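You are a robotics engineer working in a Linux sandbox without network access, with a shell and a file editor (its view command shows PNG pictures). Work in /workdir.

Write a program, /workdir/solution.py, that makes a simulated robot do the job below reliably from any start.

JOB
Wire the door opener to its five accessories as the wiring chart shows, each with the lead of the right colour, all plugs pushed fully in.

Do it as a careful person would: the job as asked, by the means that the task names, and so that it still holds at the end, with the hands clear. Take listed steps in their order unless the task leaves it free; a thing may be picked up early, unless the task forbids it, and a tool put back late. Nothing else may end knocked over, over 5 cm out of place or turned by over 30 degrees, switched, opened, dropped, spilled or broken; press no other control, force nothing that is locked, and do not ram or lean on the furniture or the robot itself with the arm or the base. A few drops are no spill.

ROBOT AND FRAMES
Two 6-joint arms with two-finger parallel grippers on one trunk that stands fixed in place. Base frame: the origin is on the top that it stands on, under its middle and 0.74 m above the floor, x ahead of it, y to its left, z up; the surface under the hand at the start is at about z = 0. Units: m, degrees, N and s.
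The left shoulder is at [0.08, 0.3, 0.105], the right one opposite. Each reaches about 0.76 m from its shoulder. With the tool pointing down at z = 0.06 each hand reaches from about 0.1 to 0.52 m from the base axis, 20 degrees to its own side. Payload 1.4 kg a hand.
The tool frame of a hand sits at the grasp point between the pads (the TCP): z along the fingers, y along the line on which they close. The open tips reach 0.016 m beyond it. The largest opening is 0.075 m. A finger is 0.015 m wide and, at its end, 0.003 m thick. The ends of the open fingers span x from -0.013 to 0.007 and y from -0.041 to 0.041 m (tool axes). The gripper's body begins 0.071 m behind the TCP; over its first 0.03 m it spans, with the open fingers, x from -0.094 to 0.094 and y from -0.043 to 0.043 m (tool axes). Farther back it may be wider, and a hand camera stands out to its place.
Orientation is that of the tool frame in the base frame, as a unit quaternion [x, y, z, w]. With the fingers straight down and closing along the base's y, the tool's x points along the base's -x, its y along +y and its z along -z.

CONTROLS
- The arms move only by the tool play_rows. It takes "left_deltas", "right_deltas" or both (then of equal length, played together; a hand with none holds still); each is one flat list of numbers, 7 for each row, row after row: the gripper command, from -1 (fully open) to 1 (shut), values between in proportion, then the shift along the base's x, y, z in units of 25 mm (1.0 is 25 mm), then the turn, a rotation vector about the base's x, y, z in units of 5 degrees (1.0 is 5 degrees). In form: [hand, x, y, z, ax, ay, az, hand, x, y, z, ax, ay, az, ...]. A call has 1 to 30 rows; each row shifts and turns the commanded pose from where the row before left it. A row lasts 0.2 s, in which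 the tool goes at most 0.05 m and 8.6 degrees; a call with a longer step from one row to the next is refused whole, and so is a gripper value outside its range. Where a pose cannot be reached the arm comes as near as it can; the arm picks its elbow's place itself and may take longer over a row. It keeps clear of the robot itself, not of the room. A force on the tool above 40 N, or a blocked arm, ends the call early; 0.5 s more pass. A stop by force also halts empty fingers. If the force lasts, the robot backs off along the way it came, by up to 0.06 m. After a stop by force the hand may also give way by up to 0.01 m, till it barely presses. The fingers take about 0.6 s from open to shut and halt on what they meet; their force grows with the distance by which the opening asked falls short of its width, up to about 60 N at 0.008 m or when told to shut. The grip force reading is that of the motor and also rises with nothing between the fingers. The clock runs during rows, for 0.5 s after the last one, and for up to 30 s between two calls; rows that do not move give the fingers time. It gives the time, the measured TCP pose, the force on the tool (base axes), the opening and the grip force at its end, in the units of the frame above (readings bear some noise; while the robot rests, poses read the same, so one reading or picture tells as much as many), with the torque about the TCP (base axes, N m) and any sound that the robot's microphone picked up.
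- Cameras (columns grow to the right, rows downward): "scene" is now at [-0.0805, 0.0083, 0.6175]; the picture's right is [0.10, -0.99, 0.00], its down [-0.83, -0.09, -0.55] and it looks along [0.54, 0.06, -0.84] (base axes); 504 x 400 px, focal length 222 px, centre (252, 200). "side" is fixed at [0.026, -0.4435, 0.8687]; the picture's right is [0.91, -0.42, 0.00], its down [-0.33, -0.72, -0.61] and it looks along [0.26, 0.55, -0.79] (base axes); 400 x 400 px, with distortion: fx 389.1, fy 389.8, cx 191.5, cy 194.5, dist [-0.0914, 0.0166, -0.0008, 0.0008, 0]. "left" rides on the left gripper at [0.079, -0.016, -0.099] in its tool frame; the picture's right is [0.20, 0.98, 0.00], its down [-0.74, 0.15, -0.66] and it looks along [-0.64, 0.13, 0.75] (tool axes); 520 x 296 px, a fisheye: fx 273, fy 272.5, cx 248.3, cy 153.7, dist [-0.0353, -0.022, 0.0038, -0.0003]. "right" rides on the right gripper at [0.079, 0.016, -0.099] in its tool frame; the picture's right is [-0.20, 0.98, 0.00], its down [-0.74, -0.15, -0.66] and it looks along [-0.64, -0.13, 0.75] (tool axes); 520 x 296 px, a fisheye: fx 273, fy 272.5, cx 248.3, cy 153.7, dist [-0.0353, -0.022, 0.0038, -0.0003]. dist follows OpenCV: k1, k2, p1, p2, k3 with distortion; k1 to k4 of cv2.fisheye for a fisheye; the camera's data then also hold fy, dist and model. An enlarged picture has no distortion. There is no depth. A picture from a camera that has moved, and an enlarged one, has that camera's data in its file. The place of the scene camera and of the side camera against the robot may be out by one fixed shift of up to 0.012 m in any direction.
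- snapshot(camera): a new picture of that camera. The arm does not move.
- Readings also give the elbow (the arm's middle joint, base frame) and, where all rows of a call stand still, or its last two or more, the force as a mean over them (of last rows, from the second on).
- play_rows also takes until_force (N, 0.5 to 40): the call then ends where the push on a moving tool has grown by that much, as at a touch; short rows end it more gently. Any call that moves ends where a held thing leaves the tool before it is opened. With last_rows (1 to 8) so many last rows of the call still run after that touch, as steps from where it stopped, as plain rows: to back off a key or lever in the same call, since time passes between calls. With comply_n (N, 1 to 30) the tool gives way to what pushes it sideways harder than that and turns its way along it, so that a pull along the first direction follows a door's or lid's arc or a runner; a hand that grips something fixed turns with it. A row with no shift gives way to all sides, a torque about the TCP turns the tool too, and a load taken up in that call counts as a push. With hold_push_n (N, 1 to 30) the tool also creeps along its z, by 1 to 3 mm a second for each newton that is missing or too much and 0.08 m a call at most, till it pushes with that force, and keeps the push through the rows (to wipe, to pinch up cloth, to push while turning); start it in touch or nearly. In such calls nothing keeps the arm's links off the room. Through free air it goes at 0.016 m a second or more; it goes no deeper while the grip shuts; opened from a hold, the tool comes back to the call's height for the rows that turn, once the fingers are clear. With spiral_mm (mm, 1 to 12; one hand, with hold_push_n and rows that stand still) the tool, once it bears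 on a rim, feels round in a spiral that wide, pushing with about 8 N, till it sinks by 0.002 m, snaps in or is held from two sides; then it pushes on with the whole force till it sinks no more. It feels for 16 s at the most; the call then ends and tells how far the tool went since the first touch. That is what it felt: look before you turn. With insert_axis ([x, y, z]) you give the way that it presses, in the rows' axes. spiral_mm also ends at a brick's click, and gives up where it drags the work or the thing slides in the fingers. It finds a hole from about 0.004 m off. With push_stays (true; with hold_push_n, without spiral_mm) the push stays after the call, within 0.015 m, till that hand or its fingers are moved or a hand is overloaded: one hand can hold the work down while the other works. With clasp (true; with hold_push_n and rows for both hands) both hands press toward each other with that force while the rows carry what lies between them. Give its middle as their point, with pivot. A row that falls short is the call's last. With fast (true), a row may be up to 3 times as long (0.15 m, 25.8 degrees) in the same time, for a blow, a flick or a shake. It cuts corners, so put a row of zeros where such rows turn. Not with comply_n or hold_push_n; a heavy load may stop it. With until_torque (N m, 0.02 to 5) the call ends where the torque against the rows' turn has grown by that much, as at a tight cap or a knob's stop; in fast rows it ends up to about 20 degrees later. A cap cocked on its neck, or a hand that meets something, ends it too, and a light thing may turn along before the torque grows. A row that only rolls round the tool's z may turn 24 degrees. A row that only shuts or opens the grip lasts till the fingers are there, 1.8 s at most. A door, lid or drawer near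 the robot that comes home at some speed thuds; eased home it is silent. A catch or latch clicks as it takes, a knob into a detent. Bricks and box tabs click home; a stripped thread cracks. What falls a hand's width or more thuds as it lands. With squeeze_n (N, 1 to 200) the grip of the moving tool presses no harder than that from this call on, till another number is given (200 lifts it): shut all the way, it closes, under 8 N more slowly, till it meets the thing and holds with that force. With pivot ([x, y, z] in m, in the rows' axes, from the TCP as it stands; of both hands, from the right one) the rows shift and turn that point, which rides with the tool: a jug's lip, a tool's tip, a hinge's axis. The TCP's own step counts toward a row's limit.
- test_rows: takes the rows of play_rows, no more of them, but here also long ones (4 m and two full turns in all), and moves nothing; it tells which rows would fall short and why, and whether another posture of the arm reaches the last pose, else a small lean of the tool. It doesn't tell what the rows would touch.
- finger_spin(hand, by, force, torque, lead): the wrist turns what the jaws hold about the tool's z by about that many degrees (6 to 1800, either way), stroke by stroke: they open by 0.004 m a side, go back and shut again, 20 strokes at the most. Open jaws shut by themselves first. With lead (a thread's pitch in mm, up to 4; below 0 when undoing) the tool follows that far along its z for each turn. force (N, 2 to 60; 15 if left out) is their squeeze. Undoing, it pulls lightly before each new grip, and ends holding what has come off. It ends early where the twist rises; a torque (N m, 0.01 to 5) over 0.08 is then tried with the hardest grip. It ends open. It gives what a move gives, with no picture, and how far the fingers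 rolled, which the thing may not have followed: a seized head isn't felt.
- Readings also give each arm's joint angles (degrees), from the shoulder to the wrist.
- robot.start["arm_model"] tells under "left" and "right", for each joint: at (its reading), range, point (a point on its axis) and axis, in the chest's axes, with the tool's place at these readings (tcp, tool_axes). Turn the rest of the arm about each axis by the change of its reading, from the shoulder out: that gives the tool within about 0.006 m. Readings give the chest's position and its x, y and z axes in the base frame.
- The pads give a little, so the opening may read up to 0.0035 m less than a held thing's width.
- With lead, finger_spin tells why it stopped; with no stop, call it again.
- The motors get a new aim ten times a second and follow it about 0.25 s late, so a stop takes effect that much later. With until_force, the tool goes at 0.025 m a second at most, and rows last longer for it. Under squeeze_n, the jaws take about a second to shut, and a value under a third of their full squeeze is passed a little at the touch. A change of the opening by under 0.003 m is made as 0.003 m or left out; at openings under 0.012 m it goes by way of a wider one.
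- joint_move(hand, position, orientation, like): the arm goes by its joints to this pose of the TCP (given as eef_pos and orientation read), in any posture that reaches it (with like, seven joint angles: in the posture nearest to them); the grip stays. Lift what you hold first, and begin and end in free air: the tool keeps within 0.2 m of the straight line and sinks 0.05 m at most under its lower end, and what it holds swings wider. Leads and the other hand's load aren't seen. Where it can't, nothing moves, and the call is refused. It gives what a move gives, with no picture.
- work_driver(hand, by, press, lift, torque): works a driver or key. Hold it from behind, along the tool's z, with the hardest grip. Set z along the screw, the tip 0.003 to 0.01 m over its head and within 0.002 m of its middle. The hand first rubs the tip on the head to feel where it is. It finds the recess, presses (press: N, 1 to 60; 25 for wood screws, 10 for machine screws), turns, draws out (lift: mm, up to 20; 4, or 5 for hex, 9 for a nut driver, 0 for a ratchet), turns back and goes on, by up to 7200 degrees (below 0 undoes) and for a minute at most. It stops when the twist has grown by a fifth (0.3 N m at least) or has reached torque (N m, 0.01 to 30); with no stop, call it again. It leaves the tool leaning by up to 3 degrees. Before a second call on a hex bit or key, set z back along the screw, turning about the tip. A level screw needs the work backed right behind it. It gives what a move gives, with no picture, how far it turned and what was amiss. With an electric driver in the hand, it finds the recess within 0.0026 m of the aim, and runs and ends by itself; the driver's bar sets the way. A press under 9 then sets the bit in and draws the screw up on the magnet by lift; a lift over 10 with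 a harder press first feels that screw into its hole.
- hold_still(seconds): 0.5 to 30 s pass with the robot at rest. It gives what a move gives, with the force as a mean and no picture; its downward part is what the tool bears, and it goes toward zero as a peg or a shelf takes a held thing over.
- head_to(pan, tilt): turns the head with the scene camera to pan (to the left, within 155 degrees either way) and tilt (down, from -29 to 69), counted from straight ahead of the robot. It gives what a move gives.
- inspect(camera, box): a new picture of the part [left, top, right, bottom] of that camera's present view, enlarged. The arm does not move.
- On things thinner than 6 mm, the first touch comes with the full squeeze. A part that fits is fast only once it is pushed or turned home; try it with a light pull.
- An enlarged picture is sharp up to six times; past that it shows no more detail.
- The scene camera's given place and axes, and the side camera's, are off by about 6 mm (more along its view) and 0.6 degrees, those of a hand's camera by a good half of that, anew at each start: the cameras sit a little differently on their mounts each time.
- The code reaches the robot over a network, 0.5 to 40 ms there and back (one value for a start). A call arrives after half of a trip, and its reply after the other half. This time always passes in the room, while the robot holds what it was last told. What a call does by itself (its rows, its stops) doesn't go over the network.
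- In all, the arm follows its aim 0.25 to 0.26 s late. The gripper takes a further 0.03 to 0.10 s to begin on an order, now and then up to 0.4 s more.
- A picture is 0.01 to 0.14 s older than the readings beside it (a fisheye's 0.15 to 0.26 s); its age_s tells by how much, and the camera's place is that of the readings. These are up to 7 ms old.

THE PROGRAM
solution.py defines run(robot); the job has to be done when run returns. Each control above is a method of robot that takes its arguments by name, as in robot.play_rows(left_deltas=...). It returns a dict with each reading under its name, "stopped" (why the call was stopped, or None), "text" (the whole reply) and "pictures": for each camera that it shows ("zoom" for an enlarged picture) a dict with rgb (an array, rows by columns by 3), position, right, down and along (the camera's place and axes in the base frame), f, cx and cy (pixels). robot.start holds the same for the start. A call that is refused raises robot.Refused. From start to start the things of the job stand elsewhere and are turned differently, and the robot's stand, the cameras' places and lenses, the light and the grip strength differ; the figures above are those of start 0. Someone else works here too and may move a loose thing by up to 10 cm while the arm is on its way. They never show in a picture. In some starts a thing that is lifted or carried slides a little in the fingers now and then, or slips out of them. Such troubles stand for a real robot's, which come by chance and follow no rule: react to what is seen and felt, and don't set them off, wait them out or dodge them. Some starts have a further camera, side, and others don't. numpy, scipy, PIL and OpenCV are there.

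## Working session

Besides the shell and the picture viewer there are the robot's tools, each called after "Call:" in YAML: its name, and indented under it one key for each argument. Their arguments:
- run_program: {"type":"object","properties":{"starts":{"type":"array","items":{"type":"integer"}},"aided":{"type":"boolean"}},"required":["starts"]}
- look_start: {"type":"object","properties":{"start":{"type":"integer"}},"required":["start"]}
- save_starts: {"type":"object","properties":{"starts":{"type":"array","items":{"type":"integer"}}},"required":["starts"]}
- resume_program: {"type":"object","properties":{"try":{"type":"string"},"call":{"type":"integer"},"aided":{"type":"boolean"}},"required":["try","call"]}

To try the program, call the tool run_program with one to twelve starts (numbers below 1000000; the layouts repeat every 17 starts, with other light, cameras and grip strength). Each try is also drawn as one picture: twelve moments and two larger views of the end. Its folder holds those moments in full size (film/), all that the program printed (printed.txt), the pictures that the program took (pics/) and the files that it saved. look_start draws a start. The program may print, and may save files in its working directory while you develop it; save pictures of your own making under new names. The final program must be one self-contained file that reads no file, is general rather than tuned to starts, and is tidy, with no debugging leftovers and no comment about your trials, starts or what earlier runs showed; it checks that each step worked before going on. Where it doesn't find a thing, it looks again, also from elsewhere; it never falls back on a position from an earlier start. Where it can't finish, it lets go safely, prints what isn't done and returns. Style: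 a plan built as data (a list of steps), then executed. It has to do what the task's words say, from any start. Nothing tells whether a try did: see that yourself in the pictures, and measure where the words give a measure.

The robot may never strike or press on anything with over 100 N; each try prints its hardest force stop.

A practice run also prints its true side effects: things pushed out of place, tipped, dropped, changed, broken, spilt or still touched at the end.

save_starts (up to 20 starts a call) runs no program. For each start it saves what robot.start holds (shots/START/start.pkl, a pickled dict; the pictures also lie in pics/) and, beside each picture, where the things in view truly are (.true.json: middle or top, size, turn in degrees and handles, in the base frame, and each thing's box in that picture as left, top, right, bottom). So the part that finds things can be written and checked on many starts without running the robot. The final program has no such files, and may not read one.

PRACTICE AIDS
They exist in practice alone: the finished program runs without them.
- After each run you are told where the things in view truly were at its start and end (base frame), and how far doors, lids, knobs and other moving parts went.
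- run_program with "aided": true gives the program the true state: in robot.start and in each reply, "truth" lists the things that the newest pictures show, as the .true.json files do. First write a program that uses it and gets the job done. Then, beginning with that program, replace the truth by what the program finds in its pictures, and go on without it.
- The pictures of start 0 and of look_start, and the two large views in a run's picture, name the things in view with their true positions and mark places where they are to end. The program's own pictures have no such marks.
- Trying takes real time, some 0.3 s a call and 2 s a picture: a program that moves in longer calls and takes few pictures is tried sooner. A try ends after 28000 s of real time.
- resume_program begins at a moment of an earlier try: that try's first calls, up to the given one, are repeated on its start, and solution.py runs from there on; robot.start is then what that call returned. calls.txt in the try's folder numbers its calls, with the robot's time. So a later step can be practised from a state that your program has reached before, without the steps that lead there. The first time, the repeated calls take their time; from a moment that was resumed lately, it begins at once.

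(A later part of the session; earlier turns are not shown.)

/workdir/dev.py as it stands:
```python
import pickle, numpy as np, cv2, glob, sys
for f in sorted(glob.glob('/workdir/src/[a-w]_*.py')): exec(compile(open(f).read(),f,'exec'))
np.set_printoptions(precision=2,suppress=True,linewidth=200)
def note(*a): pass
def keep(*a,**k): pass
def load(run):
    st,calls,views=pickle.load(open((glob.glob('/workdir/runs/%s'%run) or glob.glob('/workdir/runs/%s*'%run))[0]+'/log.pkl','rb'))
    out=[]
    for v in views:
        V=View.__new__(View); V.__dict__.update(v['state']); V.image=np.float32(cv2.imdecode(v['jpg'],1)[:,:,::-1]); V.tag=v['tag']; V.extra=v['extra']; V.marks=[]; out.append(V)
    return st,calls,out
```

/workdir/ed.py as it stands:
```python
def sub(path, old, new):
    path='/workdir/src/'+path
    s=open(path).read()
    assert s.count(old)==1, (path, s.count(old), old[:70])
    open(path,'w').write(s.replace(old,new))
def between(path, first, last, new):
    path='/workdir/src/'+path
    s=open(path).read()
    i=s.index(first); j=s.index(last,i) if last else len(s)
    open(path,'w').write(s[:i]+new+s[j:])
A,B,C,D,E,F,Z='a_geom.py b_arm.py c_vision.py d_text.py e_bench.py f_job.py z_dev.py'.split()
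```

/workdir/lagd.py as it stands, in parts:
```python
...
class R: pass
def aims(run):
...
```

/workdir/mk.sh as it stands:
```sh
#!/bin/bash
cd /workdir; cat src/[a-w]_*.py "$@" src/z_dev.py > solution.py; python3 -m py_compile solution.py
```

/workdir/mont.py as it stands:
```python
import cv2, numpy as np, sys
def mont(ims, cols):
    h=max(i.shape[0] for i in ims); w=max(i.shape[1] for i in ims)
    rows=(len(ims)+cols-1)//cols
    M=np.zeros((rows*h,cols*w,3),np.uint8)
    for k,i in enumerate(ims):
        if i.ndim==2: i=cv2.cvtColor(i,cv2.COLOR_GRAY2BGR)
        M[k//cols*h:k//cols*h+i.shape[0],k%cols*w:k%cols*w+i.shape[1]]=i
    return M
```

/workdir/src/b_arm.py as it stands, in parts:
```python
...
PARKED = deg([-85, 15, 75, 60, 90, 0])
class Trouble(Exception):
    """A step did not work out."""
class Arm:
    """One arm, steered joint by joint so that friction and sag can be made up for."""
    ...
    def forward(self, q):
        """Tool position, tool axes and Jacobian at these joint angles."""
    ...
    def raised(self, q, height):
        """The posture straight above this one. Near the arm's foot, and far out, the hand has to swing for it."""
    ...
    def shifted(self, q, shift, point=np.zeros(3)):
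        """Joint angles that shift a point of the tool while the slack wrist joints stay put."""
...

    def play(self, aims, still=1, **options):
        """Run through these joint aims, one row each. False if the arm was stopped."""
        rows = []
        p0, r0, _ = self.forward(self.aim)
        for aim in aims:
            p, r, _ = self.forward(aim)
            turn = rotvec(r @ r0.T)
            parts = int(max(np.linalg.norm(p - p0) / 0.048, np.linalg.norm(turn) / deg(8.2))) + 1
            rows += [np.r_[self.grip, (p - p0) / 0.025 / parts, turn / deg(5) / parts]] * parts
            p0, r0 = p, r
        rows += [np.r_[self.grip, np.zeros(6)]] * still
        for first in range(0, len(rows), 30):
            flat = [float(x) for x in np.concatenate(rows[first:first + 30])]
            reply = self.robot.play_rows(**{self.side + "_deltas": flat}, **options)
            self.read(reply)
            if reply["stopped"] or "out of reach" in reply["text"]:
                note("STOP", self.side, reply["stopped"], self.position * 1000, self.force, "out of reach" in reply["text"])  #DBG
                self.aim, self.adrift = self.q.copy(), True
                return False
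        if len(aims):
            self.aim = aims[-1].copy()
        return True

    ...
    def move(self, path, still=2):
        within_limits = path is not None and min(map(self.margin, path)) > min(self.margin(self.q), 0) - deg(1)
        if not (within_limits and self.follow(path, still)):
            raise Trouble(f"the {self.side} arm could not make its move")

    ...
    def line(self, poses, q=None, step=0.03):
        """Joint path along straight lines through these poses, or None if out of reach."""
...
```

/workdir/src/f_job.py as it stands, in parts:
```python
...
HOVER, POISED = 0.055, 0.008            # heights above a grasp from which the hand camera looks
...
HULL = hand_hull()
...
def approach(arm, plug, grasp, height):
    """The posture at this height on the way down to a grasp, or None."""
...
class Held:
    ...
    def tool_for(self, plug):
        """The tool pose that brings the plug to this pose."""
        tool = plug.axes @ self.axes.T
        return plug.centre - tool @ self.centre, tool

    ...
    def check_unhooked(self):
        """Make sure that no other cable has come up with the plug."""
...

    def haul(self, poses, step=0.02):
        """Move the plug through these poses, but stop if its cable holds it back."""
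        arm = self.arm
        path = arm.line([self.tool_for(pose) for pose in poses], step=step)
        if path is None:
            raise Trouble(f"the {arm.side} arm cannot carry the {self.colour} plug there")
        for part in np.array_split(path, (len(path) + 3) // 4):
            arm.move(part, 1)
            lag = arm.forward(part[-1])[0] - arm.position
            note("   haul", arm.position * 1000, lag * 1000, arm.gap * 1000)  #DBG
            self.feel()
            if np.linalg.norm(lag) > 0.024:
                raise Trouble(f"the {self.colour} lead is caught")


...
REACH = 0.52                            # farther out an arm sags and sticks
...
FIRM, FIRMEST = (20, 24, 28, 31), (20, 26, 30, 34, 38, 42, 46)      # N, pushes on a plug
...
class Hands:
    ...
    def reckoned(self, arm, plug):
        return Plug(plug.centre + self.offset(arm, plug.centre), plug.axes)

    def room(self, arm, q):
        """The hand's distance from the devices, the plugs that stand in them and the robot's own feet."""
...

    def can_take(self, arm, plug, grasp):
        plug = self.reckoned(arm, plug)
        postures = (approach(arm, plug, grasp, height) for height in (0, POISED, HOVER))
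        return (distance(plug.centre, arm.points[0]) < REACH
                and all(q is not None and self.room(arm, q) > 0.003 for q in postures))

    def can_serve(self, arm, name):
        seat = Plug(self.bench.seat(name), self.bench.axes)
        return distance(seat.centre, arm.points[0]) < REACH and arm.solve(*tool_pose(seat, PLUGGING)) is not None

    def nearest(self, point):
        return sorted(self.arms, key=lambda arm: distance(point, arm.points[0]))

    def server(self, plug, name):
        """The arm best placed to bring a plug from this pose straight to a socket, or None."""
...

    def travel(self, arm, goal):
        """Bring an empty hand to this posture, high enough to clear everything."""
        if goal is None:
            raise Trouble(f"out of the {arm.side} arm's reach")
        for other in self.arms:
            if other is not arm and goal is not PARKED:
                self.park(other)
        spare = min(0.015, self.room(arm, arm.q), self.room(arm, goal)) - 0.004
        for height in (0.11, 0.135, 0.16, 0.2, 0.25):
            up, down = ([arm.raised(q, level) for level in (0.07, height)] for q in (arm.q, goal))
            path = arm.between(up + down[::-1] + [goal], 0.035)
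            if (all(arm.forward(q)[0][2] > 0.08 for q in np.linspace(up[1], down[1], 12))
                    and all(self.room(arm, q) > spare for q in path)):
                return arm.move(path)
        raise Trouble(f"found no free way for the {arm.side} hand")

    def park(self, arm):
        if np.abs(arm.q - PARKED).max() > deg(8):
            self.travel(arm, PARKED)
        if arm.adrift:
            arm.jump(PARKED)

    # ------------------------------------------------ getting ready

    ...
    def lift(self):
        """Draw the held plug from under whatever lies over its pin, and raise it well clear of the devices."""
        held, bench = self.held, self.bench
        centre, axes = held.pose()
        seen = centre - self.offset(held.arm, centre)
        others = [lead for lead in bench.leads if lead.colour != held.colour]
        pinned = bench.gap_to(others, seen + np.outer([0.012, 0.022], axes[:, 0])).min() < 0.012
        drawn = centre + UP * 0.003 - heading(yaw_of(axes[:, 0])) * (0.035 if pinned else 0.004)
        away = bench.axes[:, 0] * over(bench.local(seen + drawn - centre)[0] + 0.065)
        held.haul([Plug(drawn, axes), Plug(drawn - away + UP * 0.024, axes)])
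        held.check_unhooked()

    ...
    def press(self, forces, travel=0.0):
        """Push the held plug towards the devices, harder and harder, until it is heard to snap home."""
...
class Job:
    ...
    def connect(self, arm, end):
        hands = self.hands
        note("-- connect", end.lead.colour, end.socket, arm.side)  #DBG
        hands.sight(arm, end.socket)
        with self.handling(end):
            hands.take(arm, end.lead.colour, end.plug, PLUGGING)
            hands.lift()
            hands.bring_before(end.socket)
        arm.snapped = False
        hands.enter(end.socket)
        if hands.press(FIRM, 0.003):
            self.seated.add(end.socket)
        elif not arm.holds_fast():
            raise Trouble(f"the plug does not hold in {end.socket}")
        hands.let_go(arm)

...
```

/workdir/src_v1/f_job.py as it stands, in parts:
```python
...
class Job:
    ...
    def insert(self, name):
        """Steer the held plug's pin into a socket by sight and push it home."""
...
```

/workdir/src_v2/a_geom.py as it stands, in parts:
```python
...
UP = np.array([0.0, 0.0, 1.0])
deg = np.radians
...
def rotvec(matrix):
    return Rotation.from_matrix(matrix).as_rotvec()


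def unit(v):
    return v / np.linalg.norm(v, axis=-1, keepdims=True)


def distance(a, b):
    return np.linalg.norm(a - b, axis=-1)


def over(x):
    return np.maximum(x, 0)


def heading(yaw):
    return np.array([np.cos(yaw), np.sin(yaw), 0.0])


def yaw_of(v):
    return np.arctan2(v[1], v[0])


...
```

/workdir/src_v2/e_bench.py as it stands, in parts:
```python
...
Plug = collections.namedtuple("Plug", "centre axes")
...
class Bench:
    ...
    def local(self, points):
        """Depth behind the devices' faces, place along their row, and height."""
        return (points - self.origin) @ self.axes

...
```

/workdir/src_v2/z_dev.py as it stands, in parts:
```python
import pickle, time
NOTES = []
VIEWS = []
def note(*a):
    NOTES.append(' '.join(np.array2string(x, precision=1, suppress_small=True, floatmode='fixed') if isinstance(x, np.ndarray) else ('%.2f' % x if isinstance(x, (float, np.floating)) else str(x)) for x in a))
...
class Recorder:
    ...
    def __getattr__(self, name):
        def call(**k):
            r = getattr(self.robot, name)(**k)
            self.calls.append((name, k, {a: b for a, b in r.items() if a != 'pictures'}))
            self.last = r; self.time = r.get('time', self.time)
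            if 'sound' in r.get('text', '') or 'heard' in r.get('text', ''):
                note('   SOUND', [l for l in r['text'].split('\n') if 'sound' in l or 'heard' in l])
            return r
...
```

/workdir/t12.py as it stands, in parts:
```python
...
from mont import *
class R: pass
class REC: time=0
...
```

View /workdir/start0/pics/000_side.png

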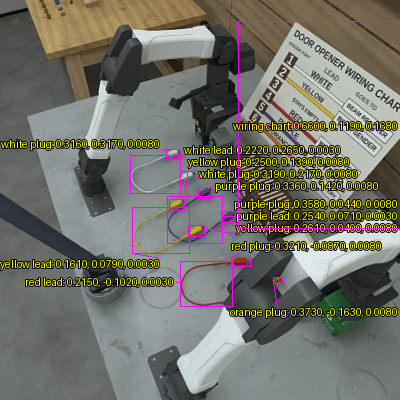

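View /workdir/v/a.png

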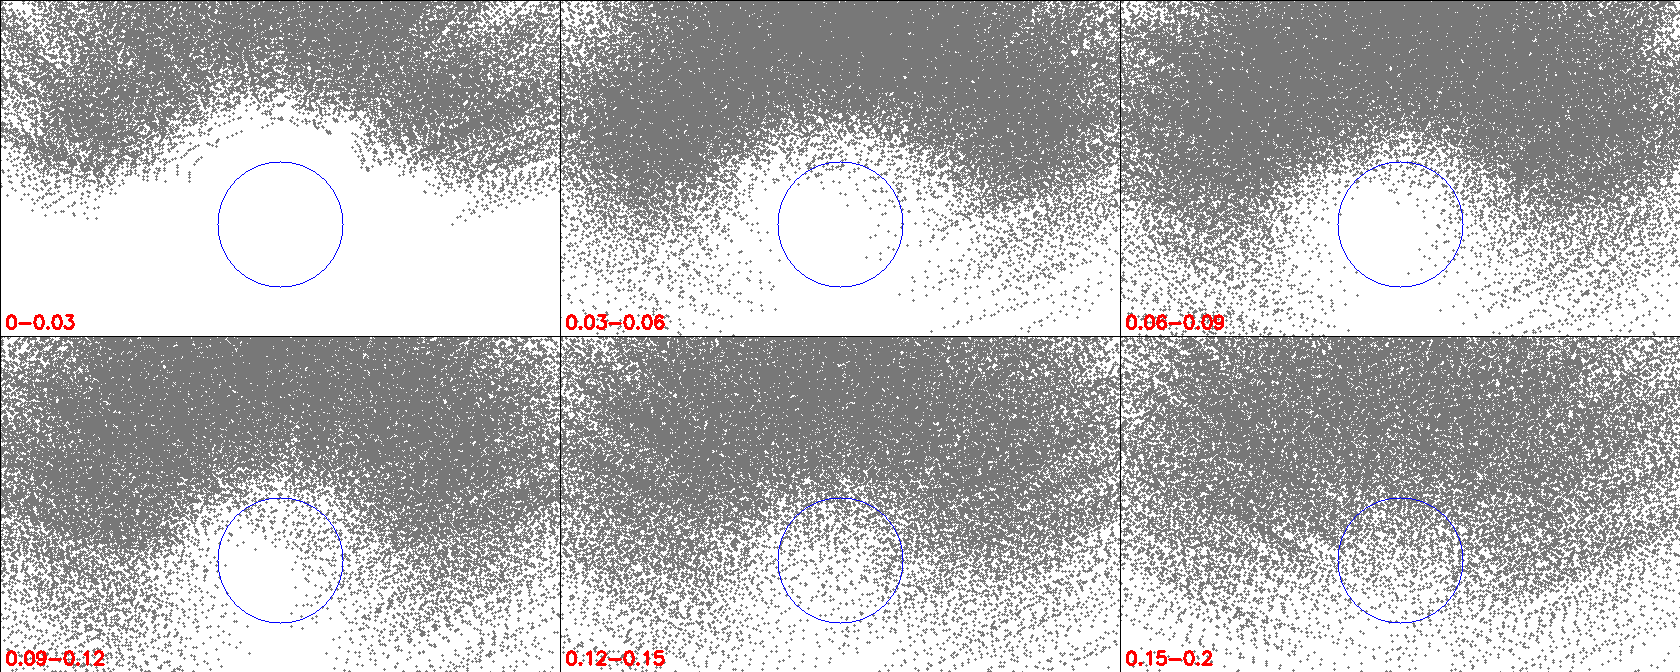

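```bash
cd /workdir && cat > e9.py <<'EOF'
from lagd import *
st,calls,_=pickle.load(open('runs/021_start0/log.pkl','rb'))
r=R(); r.start=st; a=Arm(r,'left')
ok,bad,last,Fo,Fb,Fl=pickle.load(open('v/lim.pkl','rb'))
def H(Q): return np.array([a.forward(q)[0]+HULL@a.forward(q)[1].T for q in Q])
Ho,Hb=H(ok[Fo[:,0]<0.14]),H(bad)
def d(Hh,hy,hx,top,zc):
    rel=np.abs(Hh-[0.06,0.3,0]); plate=np.linalg.norm(over(rel-[hx,hy,top]),axis=-1).min(1)
    col=np.linalg.norm(over(np.dstack([np.hypot(rel[...,0],rel[...,1]),rel[...,2]-zc])),axis=-1).min(1)
    return plate,col
res=[]
for hy,top,zc in itertools.product((0.06,0.08,0.1,0.11),(0.01,0.02,0.04,0.07),(0.15,0.3)):
    (po,co),(pb,cb)=d(Ho,hy,0.036,top,zc),d(Hb,hy,0.036,top,zc)
    for t1 in np.arange(0.04,0.085,0.003):
        rest=np.sort(pb[cb>=t1])
        t2=rest[-3]+1e-4 if len(rest)>2 else 0
        res.append((((co<t1)|(po<t2)).sum(),hy,top,zc,round(t1,3),round(t2,3)))
print(len(Ho)); [print(x) for x in sorted(res)[:8]]
EOF
python3 e9.py
```

```text
5959
(np.int64(2261), 0.08, 0.04, 0.15, np.float64(0.064), np.float64(0.04))
(np.int64(2264), 0.08, 0.07, 0.15, np.float64(0.064), np.float64(0.028))
(np.int64(2300), 0.11, 0.07, 0.15, np.float64(0.064), np.float64(0.017))
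(np.int64(2309), 0.08, 0.04, 0.3, np.float64(0.064), np.float64(0.04))
(np.int64(2311), 0.08, 0.07, 0.3, np.float64(0.064), np.float64(0.028))
(np.int64(2342), 0.08, 0.07, 0.15, np.float64(0.067), np.float64(0.028))
(np.int64(2346), 0.08, 0.04, 0.15, np.float64(0.067), np.float64(0.04))
(np.int64(2348), 0.11, 0.07, 0.3, np.float64(0.064), np.float64(0.017))
```

```bash
cd /workdir && sed -n 1,12p runs/020_start0/notes.txt | grep -iE "row|moved" | cut -c1-200; cat > p4.py <<'EOF'
from ed import *
between(B,'    def play(self','            reply = self.robot.play_rows','''    def steps(self, aims):
        """The shifts and turns, in the units of the rows, that lead through these joint aims."""
        poses = [self.forward(q)[:2] for q in [self.aim, *aims]]
        return [np.r_[(p1 - p0) / 0.025, rotvec(r1 @ r0.T) / deg(5)] for (p0, r0), (p1, r1) in zip(poses, poses[1:])]

    def order(self, steps):
        return {self.side + "_deltas": [float(x) for step in steps for x in (self.grip, *step)]}

    def admits(self, path):
        """Whether the arm would get along this joint path without meeting itself. Nothing moves."""
        picked = np.array(path)[np.unique(np.linspace(0, len(path) - 1, 30).round().astype(int))]
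        return "would fall short" not in self.robot.test_rows(**self.order(self.steps(picked)))["text"]

    def play(self, aims, still=1):
        """Run through these joint aims, one row each. False if the arm was stopped."""
        rows = []
        for step in self.steps(aims):
            parts = int(max(np.linalg.norm(step[:3]) / 1.9, np.linalg.norm(step[3:]) / 1.65)) + 1
            rows += [step / parts] * parts
        rows += [np.zeros(6)] * still
        for first in range(0, len(rows), 30):
''')
sub(B,'''self.robot.play_rows(**{self.side + "_deltas": flat}, **options)''','''self.robot.play_rows(**self.order(rows[first:first + 30]))''')
between(F,'    def haul(self','        for part in np.array_split','''    def way(self, poses, step=0.02):
        """The arm's path that takes the plug through these poses, or None."""
        path = self.arm.line([self.tool_for(pose) for pose in poses], step=step)
        return path if path is not None and self.arm.admits(path) else None

    def haul(self, poses, step=0.02):
        """Move the plug through these poses, but stop if its cable holds it back."""
        arm, path = self.arm, self.way(poses, step)
        if path is None:
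            raise Trouble(f"the {arm.side} arm cannot carry the {self.colour} plug there")
''')
between(F,'    def can_take(self','    def can_serve','''    def can_take(self, arm, plug, grasp):
        """Whether a hand gets to a plug in this way, with a little to spare near the arm's foot."""
        centre, axes = self.reckoned(arm, plug)
        if distance(centre, arm.points[0]) > REACH:
            return False
        centre = centre + unit((arm.points[0] - centre) * [1, 1, 0]) * 0.006
        postures = []
        for height in (0, POISED, HOVER):
            postures.insert(0, approach(arm, Plug(centre, axes), grasp, height))
            if postures[0] is None or self.room(arm, postures[0]) < 0.003:
                return False
        return self.route(arm, postures) is not None

''')
between(F,'    def travel(self','    def park(self','''    def route(self, arm, goals):
        """A path for an empty hand to these postures, high enough to clear everything, or None."""
        spare = min(0.015, *(self.room(arm, q) for q in [arm.q] + goals)) - 0.004
        for height in (0.11, 0.135, 0.16, 0.2, 0.25):
            up, down = ([arm.raised(q, level) for level in (0.07, height)] for q in (arm.q, goals[0]))
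            path = arm.between(up + down[::-1] + goals, 0.035)
            if (all(arm.forward(q)[0][2] > 0.08 for q in np.linspace(up[1], down[1], 12))
                    and all(self.room(arm, q) > spare for q in path) and arm.admits(path)):
                return path
        return None

    def travel(self, arm, goal):
        if goal is None:
            raise Trouble(f"out of the {arm.side} arm's reach")
        for other in self.arms:
            if other is not arm and goal is not PARKED:
                self.park(other)
        arm.move(self.route(arm, [goal]))

''')
between(F,'        drawn = centre + UP * 0.003','        held.check_unhooked()','''        for draw in (0.035, 0.02, 0.0) if pinned else (0.004, 0.0):
            drawn = centre + UP * 0.003 - heading(yaw_of(axes[:, 0])) * draw
            away = bench.axes[:, 0] * over(bench.local(seen + drawn - centre)[0] + 0.065)
            poses = [Plug(drawn, axes), Plug(drawn - away + UP * 0.024, axes)]
            if held.way(poses):
                break
        held.haul(poses)
''')
sub(F,'''    def park(self, arm):
        if np.abs(arm.q - PARKED).max() > deg(8):
            self.travel(arm, PARKED)
        if arm.adrift:
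''','''    def park(self, arm):
        if np.abs(arm.q - PARKED).max() > deg(8):
            if self.route(arm, [PARKED]) is None:   # folded up tight: first unfold a little
                arm.move(arm.between([arm.shifted(arm.q, heading(-arm.outward * arm.q[0]) * 0.02 + UP * 0.02)], 0.01))
            self.travel(arm, PARKED)
        if arm.adrift:
''')
sub(Z,'''            self.calls.append((name, k, {a: b for a, b in r.items() if a != 'pictures'}))
''','''            if name == 'test_rows':
                if 'would fall short' in r['text']: note('   refused', r['text'][r['text'].index('would fall short'):][:110])
                return r
            self.calls.append((name, k, {a: b for a, b in r.items() if a != 'pictures'}))
''')
sub(F,'''        if hands.press(FIRM, 0.003):''','''        if hands.press(FIRM if end.lead.colour not in STAGE2 else (), 0.003):''')
sub(Z,'NOTES = []\n','NOTES = []\nSTAGE2 = ("yellow", "red")\n')
EOF
python3 p4.py && ./mk.sh && sed -i 's/^class R: pass/class R:\n    def test_rows(self,**k): return {"text":""}/' t12.py && python3 t12.py 0 1 2 3 4 5 6 7 8 9 10 12 14 2>&1 | tail -14
```

```text
0 (p l 29) Rr Rl Or Ol Pl Pr (y l 29) Wr Wl Yr Yl [] 2s
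1 (y l 29) Wr Wl (p r 29) Rr Rl (o r 29) Or Ol Pl Pr Yr Yl [] 3s
2 (y l 29) (w l 29) Wl Wr Yr Yl (o r 29) Pl Pr Rl Rr Or Ol [] 1s
3 (p r 29) Rr Rl Or Ol Pl Pr (w l 29) Wl Wr Yr Yl [] 1s
4 Rr Rl (o r 3) Or Ol (p r 29) (p l 29) (p r 29) Pl Pr (y l 29) (y l 29) (w l 29) Wl Wr Yr Yl [] 6s
5 Or (o r 14) Ol (r r 29) (p r 29) Pl Pr (y l 29) (w l 29) (w l 14) Wl Wr Yr Yl Rl Rr [] 3s
6 Rl Rr (p l 14) (p l 29) (p r 29) Pl Pr Yr Yl (w l 14) Wl Wr Or (o r 14) Ol [] 4s
7 (y l 29) Wr (w l 29) Wl (p r 29) Rr Rl Or Ol (p r 29) Pl Pr Yr Yl [] 3s
8 (y r 29) Rl (r r 29) Rr (p r 29) (p l 29) (p r 29) Pl Pr (y l 29) (w l 29) (w l 14) Wl Wr Yr Yl Or Ol [] 5s
9 (y l 29) (w l 29) Wl Wr (p r 29) Rl Rr Pl Pr Yr Yl Or Ol [] 2s
10 Rr Rl (p l 29) (p l 29) Pl Pr (y l 29) (w l 29) (w l 29) Wr Wl Yr Yl Or (o r 3) Ol [] 3s
12 (y l 29) (w l 3) Wl Wr (p r 29) Rr Rl Pl Pr Yr Yl (o r 14) Or Ol [] 2s
14 (y l 29) (w l 29) (w l 29) Wl Wr [draw red] Or Ol (p r 29) Pl Pr Yr Yl (r r 14) Rr Rl [] 3s
```

```bash
cd /workdir && python3 - <<'EOF'
import pickle,collections
st,calls,_=pickle.load(open('runs/021_start0/log.pkl','rb'))
c=collections.Counter(r['text'][:60] for n,k,r in calls if n=='test_rows')
print(c.most_common(3)); print([ {k:v for k,v in r.items() if k!='truth'} for n,k,r in calls if n=='test_rows'][0])
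EOF
```

```text
[('every row is in reach', 123), ('left hand would fall short: row 26, 27, 28, 29 (row 26: the ', 62), ('left hand would fall short: row 27, 28, 29 (row 27: the arm ', 60)]
{'stopped': None, 'text': "left hand would fall short: row 27, 28, 29 (row 27: the arm would meet the robot's body; short by 0.007 m and 0.0 degrees; no clear posture reaches the last pose from here)", 'left hand would fall short': "row 27, 28, 29 (row 27: the arm would meet the robot's body; short by 0.007 m and 0.0 degrees; no clear posture reaches the last pose from here)"}
```

```bash
cd /workdir && ls && wc -l src/* && cat mk.sh && cat src/a_geom.py src/b_arm.py
```

```text
__pycache__
an1.py
an10.py
an2.py
an3.py
an4.py
an5.py
an6.py
an7.py
an8.py
an9.py
dev.py
e1.py
e2.py
e3.py
e4.py
e5.py
e6.py
e7.py
e8.py
e9.py
ed.py
kin.py
lagd.py
lg.py
lib0.py
maps.py
mk.sh
mont.py
nv.py
p1.py
p2.py
p3.py
p4.py
pics
plug0.py
runs
shots
show.py
solution.py
src
src_v1
src_v2
start0
sv.py
t1.py
t10.py
t11.py
t12.py
t13.py
t14.py
t2.py
t3.py
t4.py
t5.py
t6.py
t7.py
t8.py
t9.py
v
vis0.py
   122 src/a_geom.py
   264 src/b_arm.py
   289 src/c_vision.py
   106 src/d_text.py
   207 src/e_bench.py
   810 src/f_job.py
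    60 src/x1.py
    83 src/x2.py
   103 src/x3.py
    22 src/x4.py
    22 src/x5.py
    18 src/x6.py
    35 src/x7.py
    42 src/z_dev.py
  2183 total
#!/bin/bash
cd /workdir; cat src/[a-w]_*.py "$@" src/z_dev.py > solution.py; python3 -m py_compile solution.py
import collections
import contextlib
import functools
import itertools

import cv2
import numpy as np
from scipy.optimize import linear_sum_assignment
from scipy.spatial.transform import Rotation

UP = np.array([0.0, 0.0, 1.0])
deg = np.radians


# ---------------------------------------------------------------- geometry

def rot(vector):
    return cv2.Rodrigues(np.asarray(vector, float))[0]


def rotvec(matrix):
    return Rotation.from_matrix(matrix).as_rotvec()


def unit(v):
    return v / np.linalg.norm(v, axis=-1, keepdims=True)


def distance(a, b):
    return np.linalg.norm(a - b, axis=-1)


def over(x):
    return np.maximum(x, 0)


def heading(yaw):
    return np.array([np.cos(yaw), np.sin(yaw), 0.0])


def yaw_of(v):
    return np.arctan2(v[1], v[0])


def wrap(angle):
    return (angle + np.pi) % (2 * np.pi) - np.pi


def leaning(lean):
    """Tool axes with the fingers pointing down and, by `lean`, along +x."""
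    return rot([0, -lean, 0]) @ np.diag([-1.0, 1.0, -1.0])


def sample(image, uv):
    """Bilinear samples of an image at the pixels uv (any shape, last axis 2)."""
    flat = np.float32(uv).reshape(-1, np.atleast_2d(uv).shape[-2], 2)
    values = cv2.remap(image, flat, None, cv2.INTER_LINEAR, borderMode=cv2.BORDER_REPLICATE)
    return values.reshape(uv.shape[:-1] + image.shape[2:])


class View:
    """A picture with its camera, placed at (position, axes) if these are given."""

    def __init__(self, picture, position=None, axes=None):
        self.image = picture["rgb"].astype(np.float32)
        self.size = np.array(self.image.shape[1::-1])
        given = np.array([picture["right"], picture["down"], picture["along"]]).T
        self.position = np.array(picture["position"] if position is None else position, float)
        self.axes = Rotation.from_matrix(given).as_matrix() if axes is None else axes
        self.focal = np.array([picture["f"], picture.get("fy", picture["f"])])
        self.centre = np.array([picture["cx"], picture["cy"]]) - 0.5
        self.fisheye = np.array(picture["dist"]) if picture.get("model") == "fisheye" else None

    def _bend(self, angle):
        return np.polyval(np.r_[self.fisheye[::-1], 1.0], angle * angle)

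    def project(self, points):
        v = (np.asarray(points) - self.position) @ self.axes
        if self.fisheye is None:
            return v[..., :2] / np.maximum(v[..., 2:], 1e-4) * self.focal + self.centre
        r = np.linalg.norm(v[..., :2], axis=-1, keepdims=True) + 1e-12
        angle = np.minimum(np.arctan2(r, v[..., 2:]), 1.5)
        return v[..., :2] / r * angle * self._bend(angle) * self.focal + self.centre

    def rays(self, uv):
        m = (np.asarray(uv, float) - self.centre) / self.focal
        if self.fisheye is None:
            return unit(np.concatenate([m, np.ones_like(m[..., :1])], -1)) @ self.axes.T
        r = np.linalg.norm(m, axis=-1, keepdims=True) + 1e-12
        angle = r
        for _ in range(12):
            angle = r / self._bend(angle)
        return np.concatenate([m / r * np.sin(angle), np.cos(angle)], -1) @ self.axes.T

    def hit(self, uv, point, normal=UP):
        """Where the rays through these pixels meet a plane."""
        rays = self.rays(uv)
        return self.position + rays * (((point - self.position) @ normal) / (rays @ normal))[..., None]

    def inside(self, uv, margin=0):
        return np.all((uv >= margin) & (uv <= self.size - 1 - margin), axis=-1)

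    def pixels_per_m(self, point):
        return self.focal[0] / np.linalg.norm(point - self.position)


def covered(view, solids, margin=0.0005):
    """A test for which points fall, in this view, on the picture of these convex solids."""
    mask = np.zeros(view.image.shape[:2], np.uint8)
    for solid in solids:
        cv2.fillConvexPoly(mask, np.int32(cv2.convexHull(np.float32(view.project(solid)))), 1)
    width = int(2 * margin * view.pixels_per_m(solids[0][0])) | 1
    mask = cv2.dilate(mask, np.ones((width, width)))
    return lambda points: sample(mask, view.project(points)) > 0


def flatten(view, origin, axes, across, up, pixel):
    """A square-on picture of the plane through origin (axes: into it, leftward, up), as read from the front."""
    u, v = np.meshgrid(np.arange(across[1], across[0], -pixel), np.arange(up[1], up[0], -pixel))
    points = origin + u[..., None] * axes[:, 1] + v[..., None] * axes[:, 2]
    image = cv2.GaussianBlur(view.image, (0, 0), max(0.3, 0.4 * pixel * view.pixels_per_m(origin)))
    return sample(image, view.project(points)), points

# ---------------------------------------------------------------- arms

JOINTS = [0, 1, 3, 4, 5, 6]
STIFFNESS = np.array([80.0, 80.0, 80.0, 10.0, 10.0, 10.0])    # N m / rad
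FRICTION_LAG = deg([0.35, 0.9, 0.85, 0.62, 0.38, 0.43])        # how far a joint trails its aim
WRIST_TORQUE = 4.8                                             # N m that the wrist can bear
FULL_OPENING = 0.075
FINGERTIP = np.array([0.0058, 0.0, 0.016])                     # the fingers' ends, in the tool frame
FINGER = np.array([[[6, 0, 16], [4, 3, 16], [-13, 0, 8], [7, 0.7, -8], [-23, 0, -8], [4, 8, -8]],
                   [[7, 4, -50], [-48, 3, -50], [4, 28, -50], [7, 0.7, -8], [-23, 0, -8], [4, 8, -8]]]) / 1000
FOLDED = deg([-62, 156])                                       # shoulder and elbow, before the arm meets itself
RAISED = deg([0, 15, 75, 65, 90, 0])
PARKED = deg([-85, 15, 75, 60, 90, 0])


class Trouble(Exception):
    """A step did not work out."""


class Arm:
    """One arm, steered joint by joint so that friction and sag can be made up for."""

    def __init__(self, robot, side):
        self.robot, self.side = robot, side
        start = robot.start
        model = start["arm_model"][side]
        chest = np.array(start["chest position"])
        self.zero = deg(np.array(model["at"])[JOINTS])
        self.limits = deg(np.array(model["range"])[JOINTS])
        self.points = np.array(model["point"])[JOINTS] + chest
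        self.joint_axes = unit(np.array(model["axis"])[JOINTS])
        self.tcp0 = np.array(model["tcp"]) + chest
        self.axes0 = Rotation.from_matrix(np.array(model["tool_axes"]).T).as_matrix()
        self.lens = View(start["pictures"][side])
        self.camera_at = self.axes0.T @ (self.lens.position - self.tcp0)
        self.camera_axes = self.axes0.T @ self.lens.axes
        self.outward = 1.0 if side == "left" else -1.0
        self.peek = np.array([-0.026, -0.005 * self.outward, -0.004])   # a pin here leaves its socket in view
        self.tint = np.ones(3)
        self.grip = -1.0
        self.snapped = False
        self.adrift = True          # after a stop it is only roughly known what the motors aim at
        self.read(start)
        self.aim = self.q.copy()
        self.lag = np.array([-FRICTION_LAG, FRICTION_LAG])

    def forward(self, q):
        """Tool position, tool axes and Jacobian at these joint angles."""
        turn, shift, axes, points = np.eye(3), np.zeros(3), [], []
        for point, axis, angle in zip(self.points, self.joint_axes, q - self.zero):
            axes.append(turn @ axis)
            points.append(turn @ point + shift)
            step = rot(axis * angle)
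            shift = shift + turn @ (point - step @ point)
            turn = turn @ step
        tcp = turn @ self.tcp0 + shift
        axes = np.array(axes)
        return tcp, turn @ self.axes0, np.vstack([np.cross(axes, tcp - np.array(points)).T, axes.T])

    def inverse(self, position, axes, q):
        """Joint angles near q that give this pose, or None."""
        q = q.copy()
        for _ in range(40):
            p, r, jacobian = self.forward(q)
            error = np.r_[position - p, rotvec(axes @ r.T)]
            if np.abs(error).max() < 1e-6:
                return q
            step = np.linalg.solve(jacobian.T @ jacobian + 1e-5 * np.eye(6), jacobian.T @ error)
            q += step * min(1.0, 0.35 / np.abs(step).max())
        return None

    def solve(self, position, axes):
        """A comfortable posture for this pose, or None."""
        wrist = position - 0.2 * axes[:, 2] - self.points[0]
        q = self.inverse(position, axes, np.r_[-self.outward * yaw_of(wrist), deg([10, 110, 40, 90, 0])])
        if q is None:
            return None
        q[5] = wrap(q[5])
        return q if self.margin(q) > deg(5) else None

    def margin(self, q):
        """The least angle by which a joint could still turn on."""
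        return min((q - self.limits[:, 0]).min(), (self.limits[:, 1] - q).min(),
                   q[1] - FOLDED[0] + deg(5), FOLDED[1] + deg(5) - q[2], q[2] - deg(30))

    def raised(self, q, height):
        """The posture straight above this one. Near the arm's foot, and far out, the hand has to swing for it."""
        position, axes, _ = self.forward(q)
        rise = UP * over(height - position[2])
        options = (self.inverse(position + rise, rot(np.cross(UP, axes[:, 2]) * share) @ axes, q)
                   for share in (0, 0.35, 0.7, 1.0, 1.5))
        options = itertools.chain(options, [self.shifted(q, rise)])
        return next((above for above in options if above is not None and self.margin(above) > deg(4)), q)

    def shifted(self, q, shift, point=np.zeros(3)):
        """Joint angles that shift a point of the tool while the slack wrist joints stay put."""
        q = q.copy()
        p, r, _ = self.forward(q)
        goal = p + r @ point + shift
        for _ in range(6):
            p, r, jacobian = self.forward(q)
            lever = jacobian[:3, :3] + np.cross(jacobian[3:, :3].T, r @ point).T
            q[:3] += np.linalg.solve(lever, goal - p - r @ point)
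        return q

    def read(self, reply):
        q = deg(np.array(reply[self.side + "_joint angles"])[JOINTS])
        p, _, jacobian = self.forward(q)
        gain = jacobian[:3].T @ np.linalg.inv(jacobian[:3] @ jacobian[:3].T + 0.003 * np.eye(3))
        self.q = q + gain @ (np.array(reply[self.side + "_eef_pos"]) - p)
        self.position, self.axes, self.jacobian = self.forward(self.q)
        self.gap = reply[self.side + "_finger_gap"]
        self.snapped |= "snap" in reply.get("text", "")
        self.force = np.array(reply[self.side + "_ft_force"])  #DBG
        self.reply = reply  #DBG

    def steps(self, aims):
        """The shifts and turns, in the units of the rows, that lead through these joint aims."""
        poses = [self.forward(q)[:2] for q in [self.aim, *aims]]
        return [np.r_[(p1 - p0) / 0.025, rotvec(r1 @ r0.T) / deg(5)] for (p0, r0), (p1, r1) in zip(poses, poses[1:])]

    def order(self, steps):
        return {self.side + "_deltas": [float(x) for step in steps for x in (self.grip, *step)]}

    def admits(self, path):
        """Whether the arm would get along this joint path without meeting itself. Nothing moves."""
        picked = np.array(path)[np.unique(np.linspace(0, len(path) - 1, 30).round().astype(int))]
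        return "would fall short" not in self.robot.test_rows(**self.order(self.steps(picked)))["text"]

    def play(self, aims, still=1):
        """Run through these joint aims, one row each. False if the arm was stopped."""
        rows = []
        for step in self.steps(aims):
            parts = int(max(np.linalg.norm(step[:3]) / 1.9, np.linalg.norm(step[3:]) / 1.65)) + 1
            rows += [step / parts] * parts
        rows += [np.zeros(6)] * still
        for first in range(0, len(rows), 30):
            reply = self.robot.play_rows(**self.order(rows[first:first + 30]))
            self.read(reply)
            if reply["stopped"] or "out of reach" in reply["text"]:
                note("STOP", self.side, reply["stopped"], self.position * 1000, self.force, "out of reach" in reply["text"])  #DBG
                self.aim, self.adrift = self.q.copy(), True
                return False
        if len(aims):
            self.aim = aims[-1].copy()
        return True

    def jump(self, q):
        """Go to a posture by an absolute order, so that the aim is known exactly from here on."""
        position, axes, _ = self.forward(q)
        like = np.insert(np.degrees(q), 2, 0.0)
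        with contextlib.suppress(self.robot.Refused):
            self.read(self.robot.joint_move(hand=self.side, position=position.tolist(), like=like.tolist(),
                                            orientation=Rotation.from_matrix(axes).as_quat().tolist()))
            self.aim, self.adrift = q.copy(), False
            self.lag = np.array([-FRICTION_LAG, FRICTION_LAG])
            note("jump", np.degrees(self.q - q))  #DBG

    def follow(self, path, still=1):
        """Move along a path of joint angles, leading each joint by its friction lag."""
        start, lead, anchor, aims = self.q.copy(), self.aim - self.q, self.q.copy(), []
        way = np.zeros(6, int)
        for q in path:
            moves = np.abs(q - anchor) > deg(0.04)
            way = np.where(moves, np.sign(q - anchor), way).astype(int)
            anchor = np.where(moves, q, anchor)
            lead = np.where(way > 0, self.lag[1], np.where(way < 0, self.lag[0], lead))
            aims.append(anchor + lead)
        if not self.play(aims, still):
            return False
        for joint in np.nonzero(way)[0]:
            end = int(way[joint] > 0)
            change = np.clip(self.aim[joint] - self.q[joint] - self.lag[end, joint], -deg(0.4), deg(0.4))
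            self.lag[end, joint] += 0.7 * change
            if abs(self.q[joint] - start[joint]) > deg(2):
                self.lag[1 - end, joint] += 0.35 * change
        self.lag = np.clip(self.lag, [-3 * FRICTION_LAG, -FRICTION_LAG], [FRICTION_LAG, 3 * FRICTION_LAG])
        return True

    def between(self, postures, step):
        """Joint path through these postures, in rows of about `step` metres."""
        path = []
        for q0, q1 in zip([self.q] + postures, postures):
            (p0, r0, _), (p1, r1, _) = self.forward(q0), self.forward(q1)
            turn = max(np.abs(q1 - q0).max(), np.linalg.norm(rotvec(r1 @ r0.T)))
            rows = int(max(np.linalg.norm(p1 - p0) / step, turn / deg(6))) + 1
            path += list(np.linspace(q0, q1, rows + 1)[1:])
        return path

    def move(self, path, still=2):
        within_limits = path is not None and min(map(self.margin, path)) > min(self.margin(self.q), 0) - deg(1)
        if not (within_limits and self.follow(path, still)):
            raise Trouble(f"the {self.side} arm could not make its move")

    def shift(self, shift, point=np.zeros(3), tolerance=0.0005, tries=3):
        """Shift a point of the tool by a small, exact amount."""
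        goal = self.position + self.axes @ point + shift
        for _ in range(tries):
            self.move(self.between([self.shifted(self.q, shift, point)], 0.008), 1)
            shift = goal - self.position - self.axes @ point
            note("   shift left", shift * 1000)  #DBG
            if np.linalg.norm(shift) < tolerance:
                break

    def line(self, poses, q=None, step=0.03):
        """Joint path along straight lines through these poses, or None if out of reach."""
        q = self.q if q is None else q
        p0, r0, _ = self.forward(q)
        path = []
        for p1, r1 in poses:
            turn = rotvec(r1 @ r0.T)
            rows = int(max(np.linalg.norm(p1 - p0) / step, np.linalg.norm(turn) / deg(7))) + 1
            for t in np.arange(1, rows + 1) / rows:
                q = self.inverse(p0 + (p1 - p0) * t, rot(turn * t) @ r0, q)
                if q is None or self.margin(q) < deg(2):
                    return None
                path.append(q)
            p0, r0 = p1, r1
        return path

    def push(self, rest, force, point):
        """Press a point of the tool with this force, by winding the soft joints up from the posture `rest`.

        Where the wrist would be overtaxed, a downward part takes the load off it."""
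        _, axes, jacobian = self.forward(rest)
        lever = jacobian[:3] + np.cross(jacobian[3:].T, axes @ point).T
        excess = over(abs(lever[:, 3] @ force) - WRIST_TORQUE)
        force = force - UP * min(excess / abs(lever[2, 3]), 0.5 * np.linalg.norm(force))
        self.play(np.linspace(self.aim, rest + lever.T @ force / STIFFNESS, 4)[1:], 2)

    def holds_fast(self):
        """A light tug with the wrist: does what the fingers hold stay where it is?"""
        before = self.q.copy()
        self.play([before + deg([0, 0, 0, 2.5, 0, 0])], 2)
        moved = self.q[3] - before[3]
        note("   tug", np.degrees(self.q - before))  #DBG
        self.play([before], 0)
        return moved < deg(1.3)

    def relax(self):
        """Stop pressing."""
        self.play(np.linspace(self.aim, self.q, 5)[1:], 1)
        self.play([self.q], 1)

    def fingers(self, gap, rows=3):
        """Ask for this opening; with no rows it is taken up during the next move."""
        self.grip = float(np.clip(1 - 2 * gap / FULL_OPENING, -1, 1))
        self.play([], rows)

    def finger_solids(self):
        return [self.position + (piece + [0, self.gap / 2, 0]) * [1, side, 1] @ self.axes.T
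                for piece in FINGER for side in (-1, 1)]

    def look(self, points, half):
        """The hand camera's view of `half` metres around these points, in the arm's own reckoning."""
        lens, points = self.lens, np.atleast_2d(points)
        lens.position, lens.axes = self.position + self.axes @ self.camera_at, self.axes @ self.camera_axes
        uv = lens.project(points)
        reach = np.clip(np.ptp(uv, axis=0).max() / 2 + half * lens.pixels_per_m(points[0]), 44, 147)
        uv = np.clip((uv.min(0) + uv.max(0)) / 2, reach, lens.size - reach)
        reply = self.robot.inspect(camera=self.side, box=[int(round(x)) for x in np.r_[uv - reach, uv + reach]])
        self.snapped |= "snap" in reply["text"]
        return View(reply["pictures"]["zoom"], lens.position, lens.axes)
```

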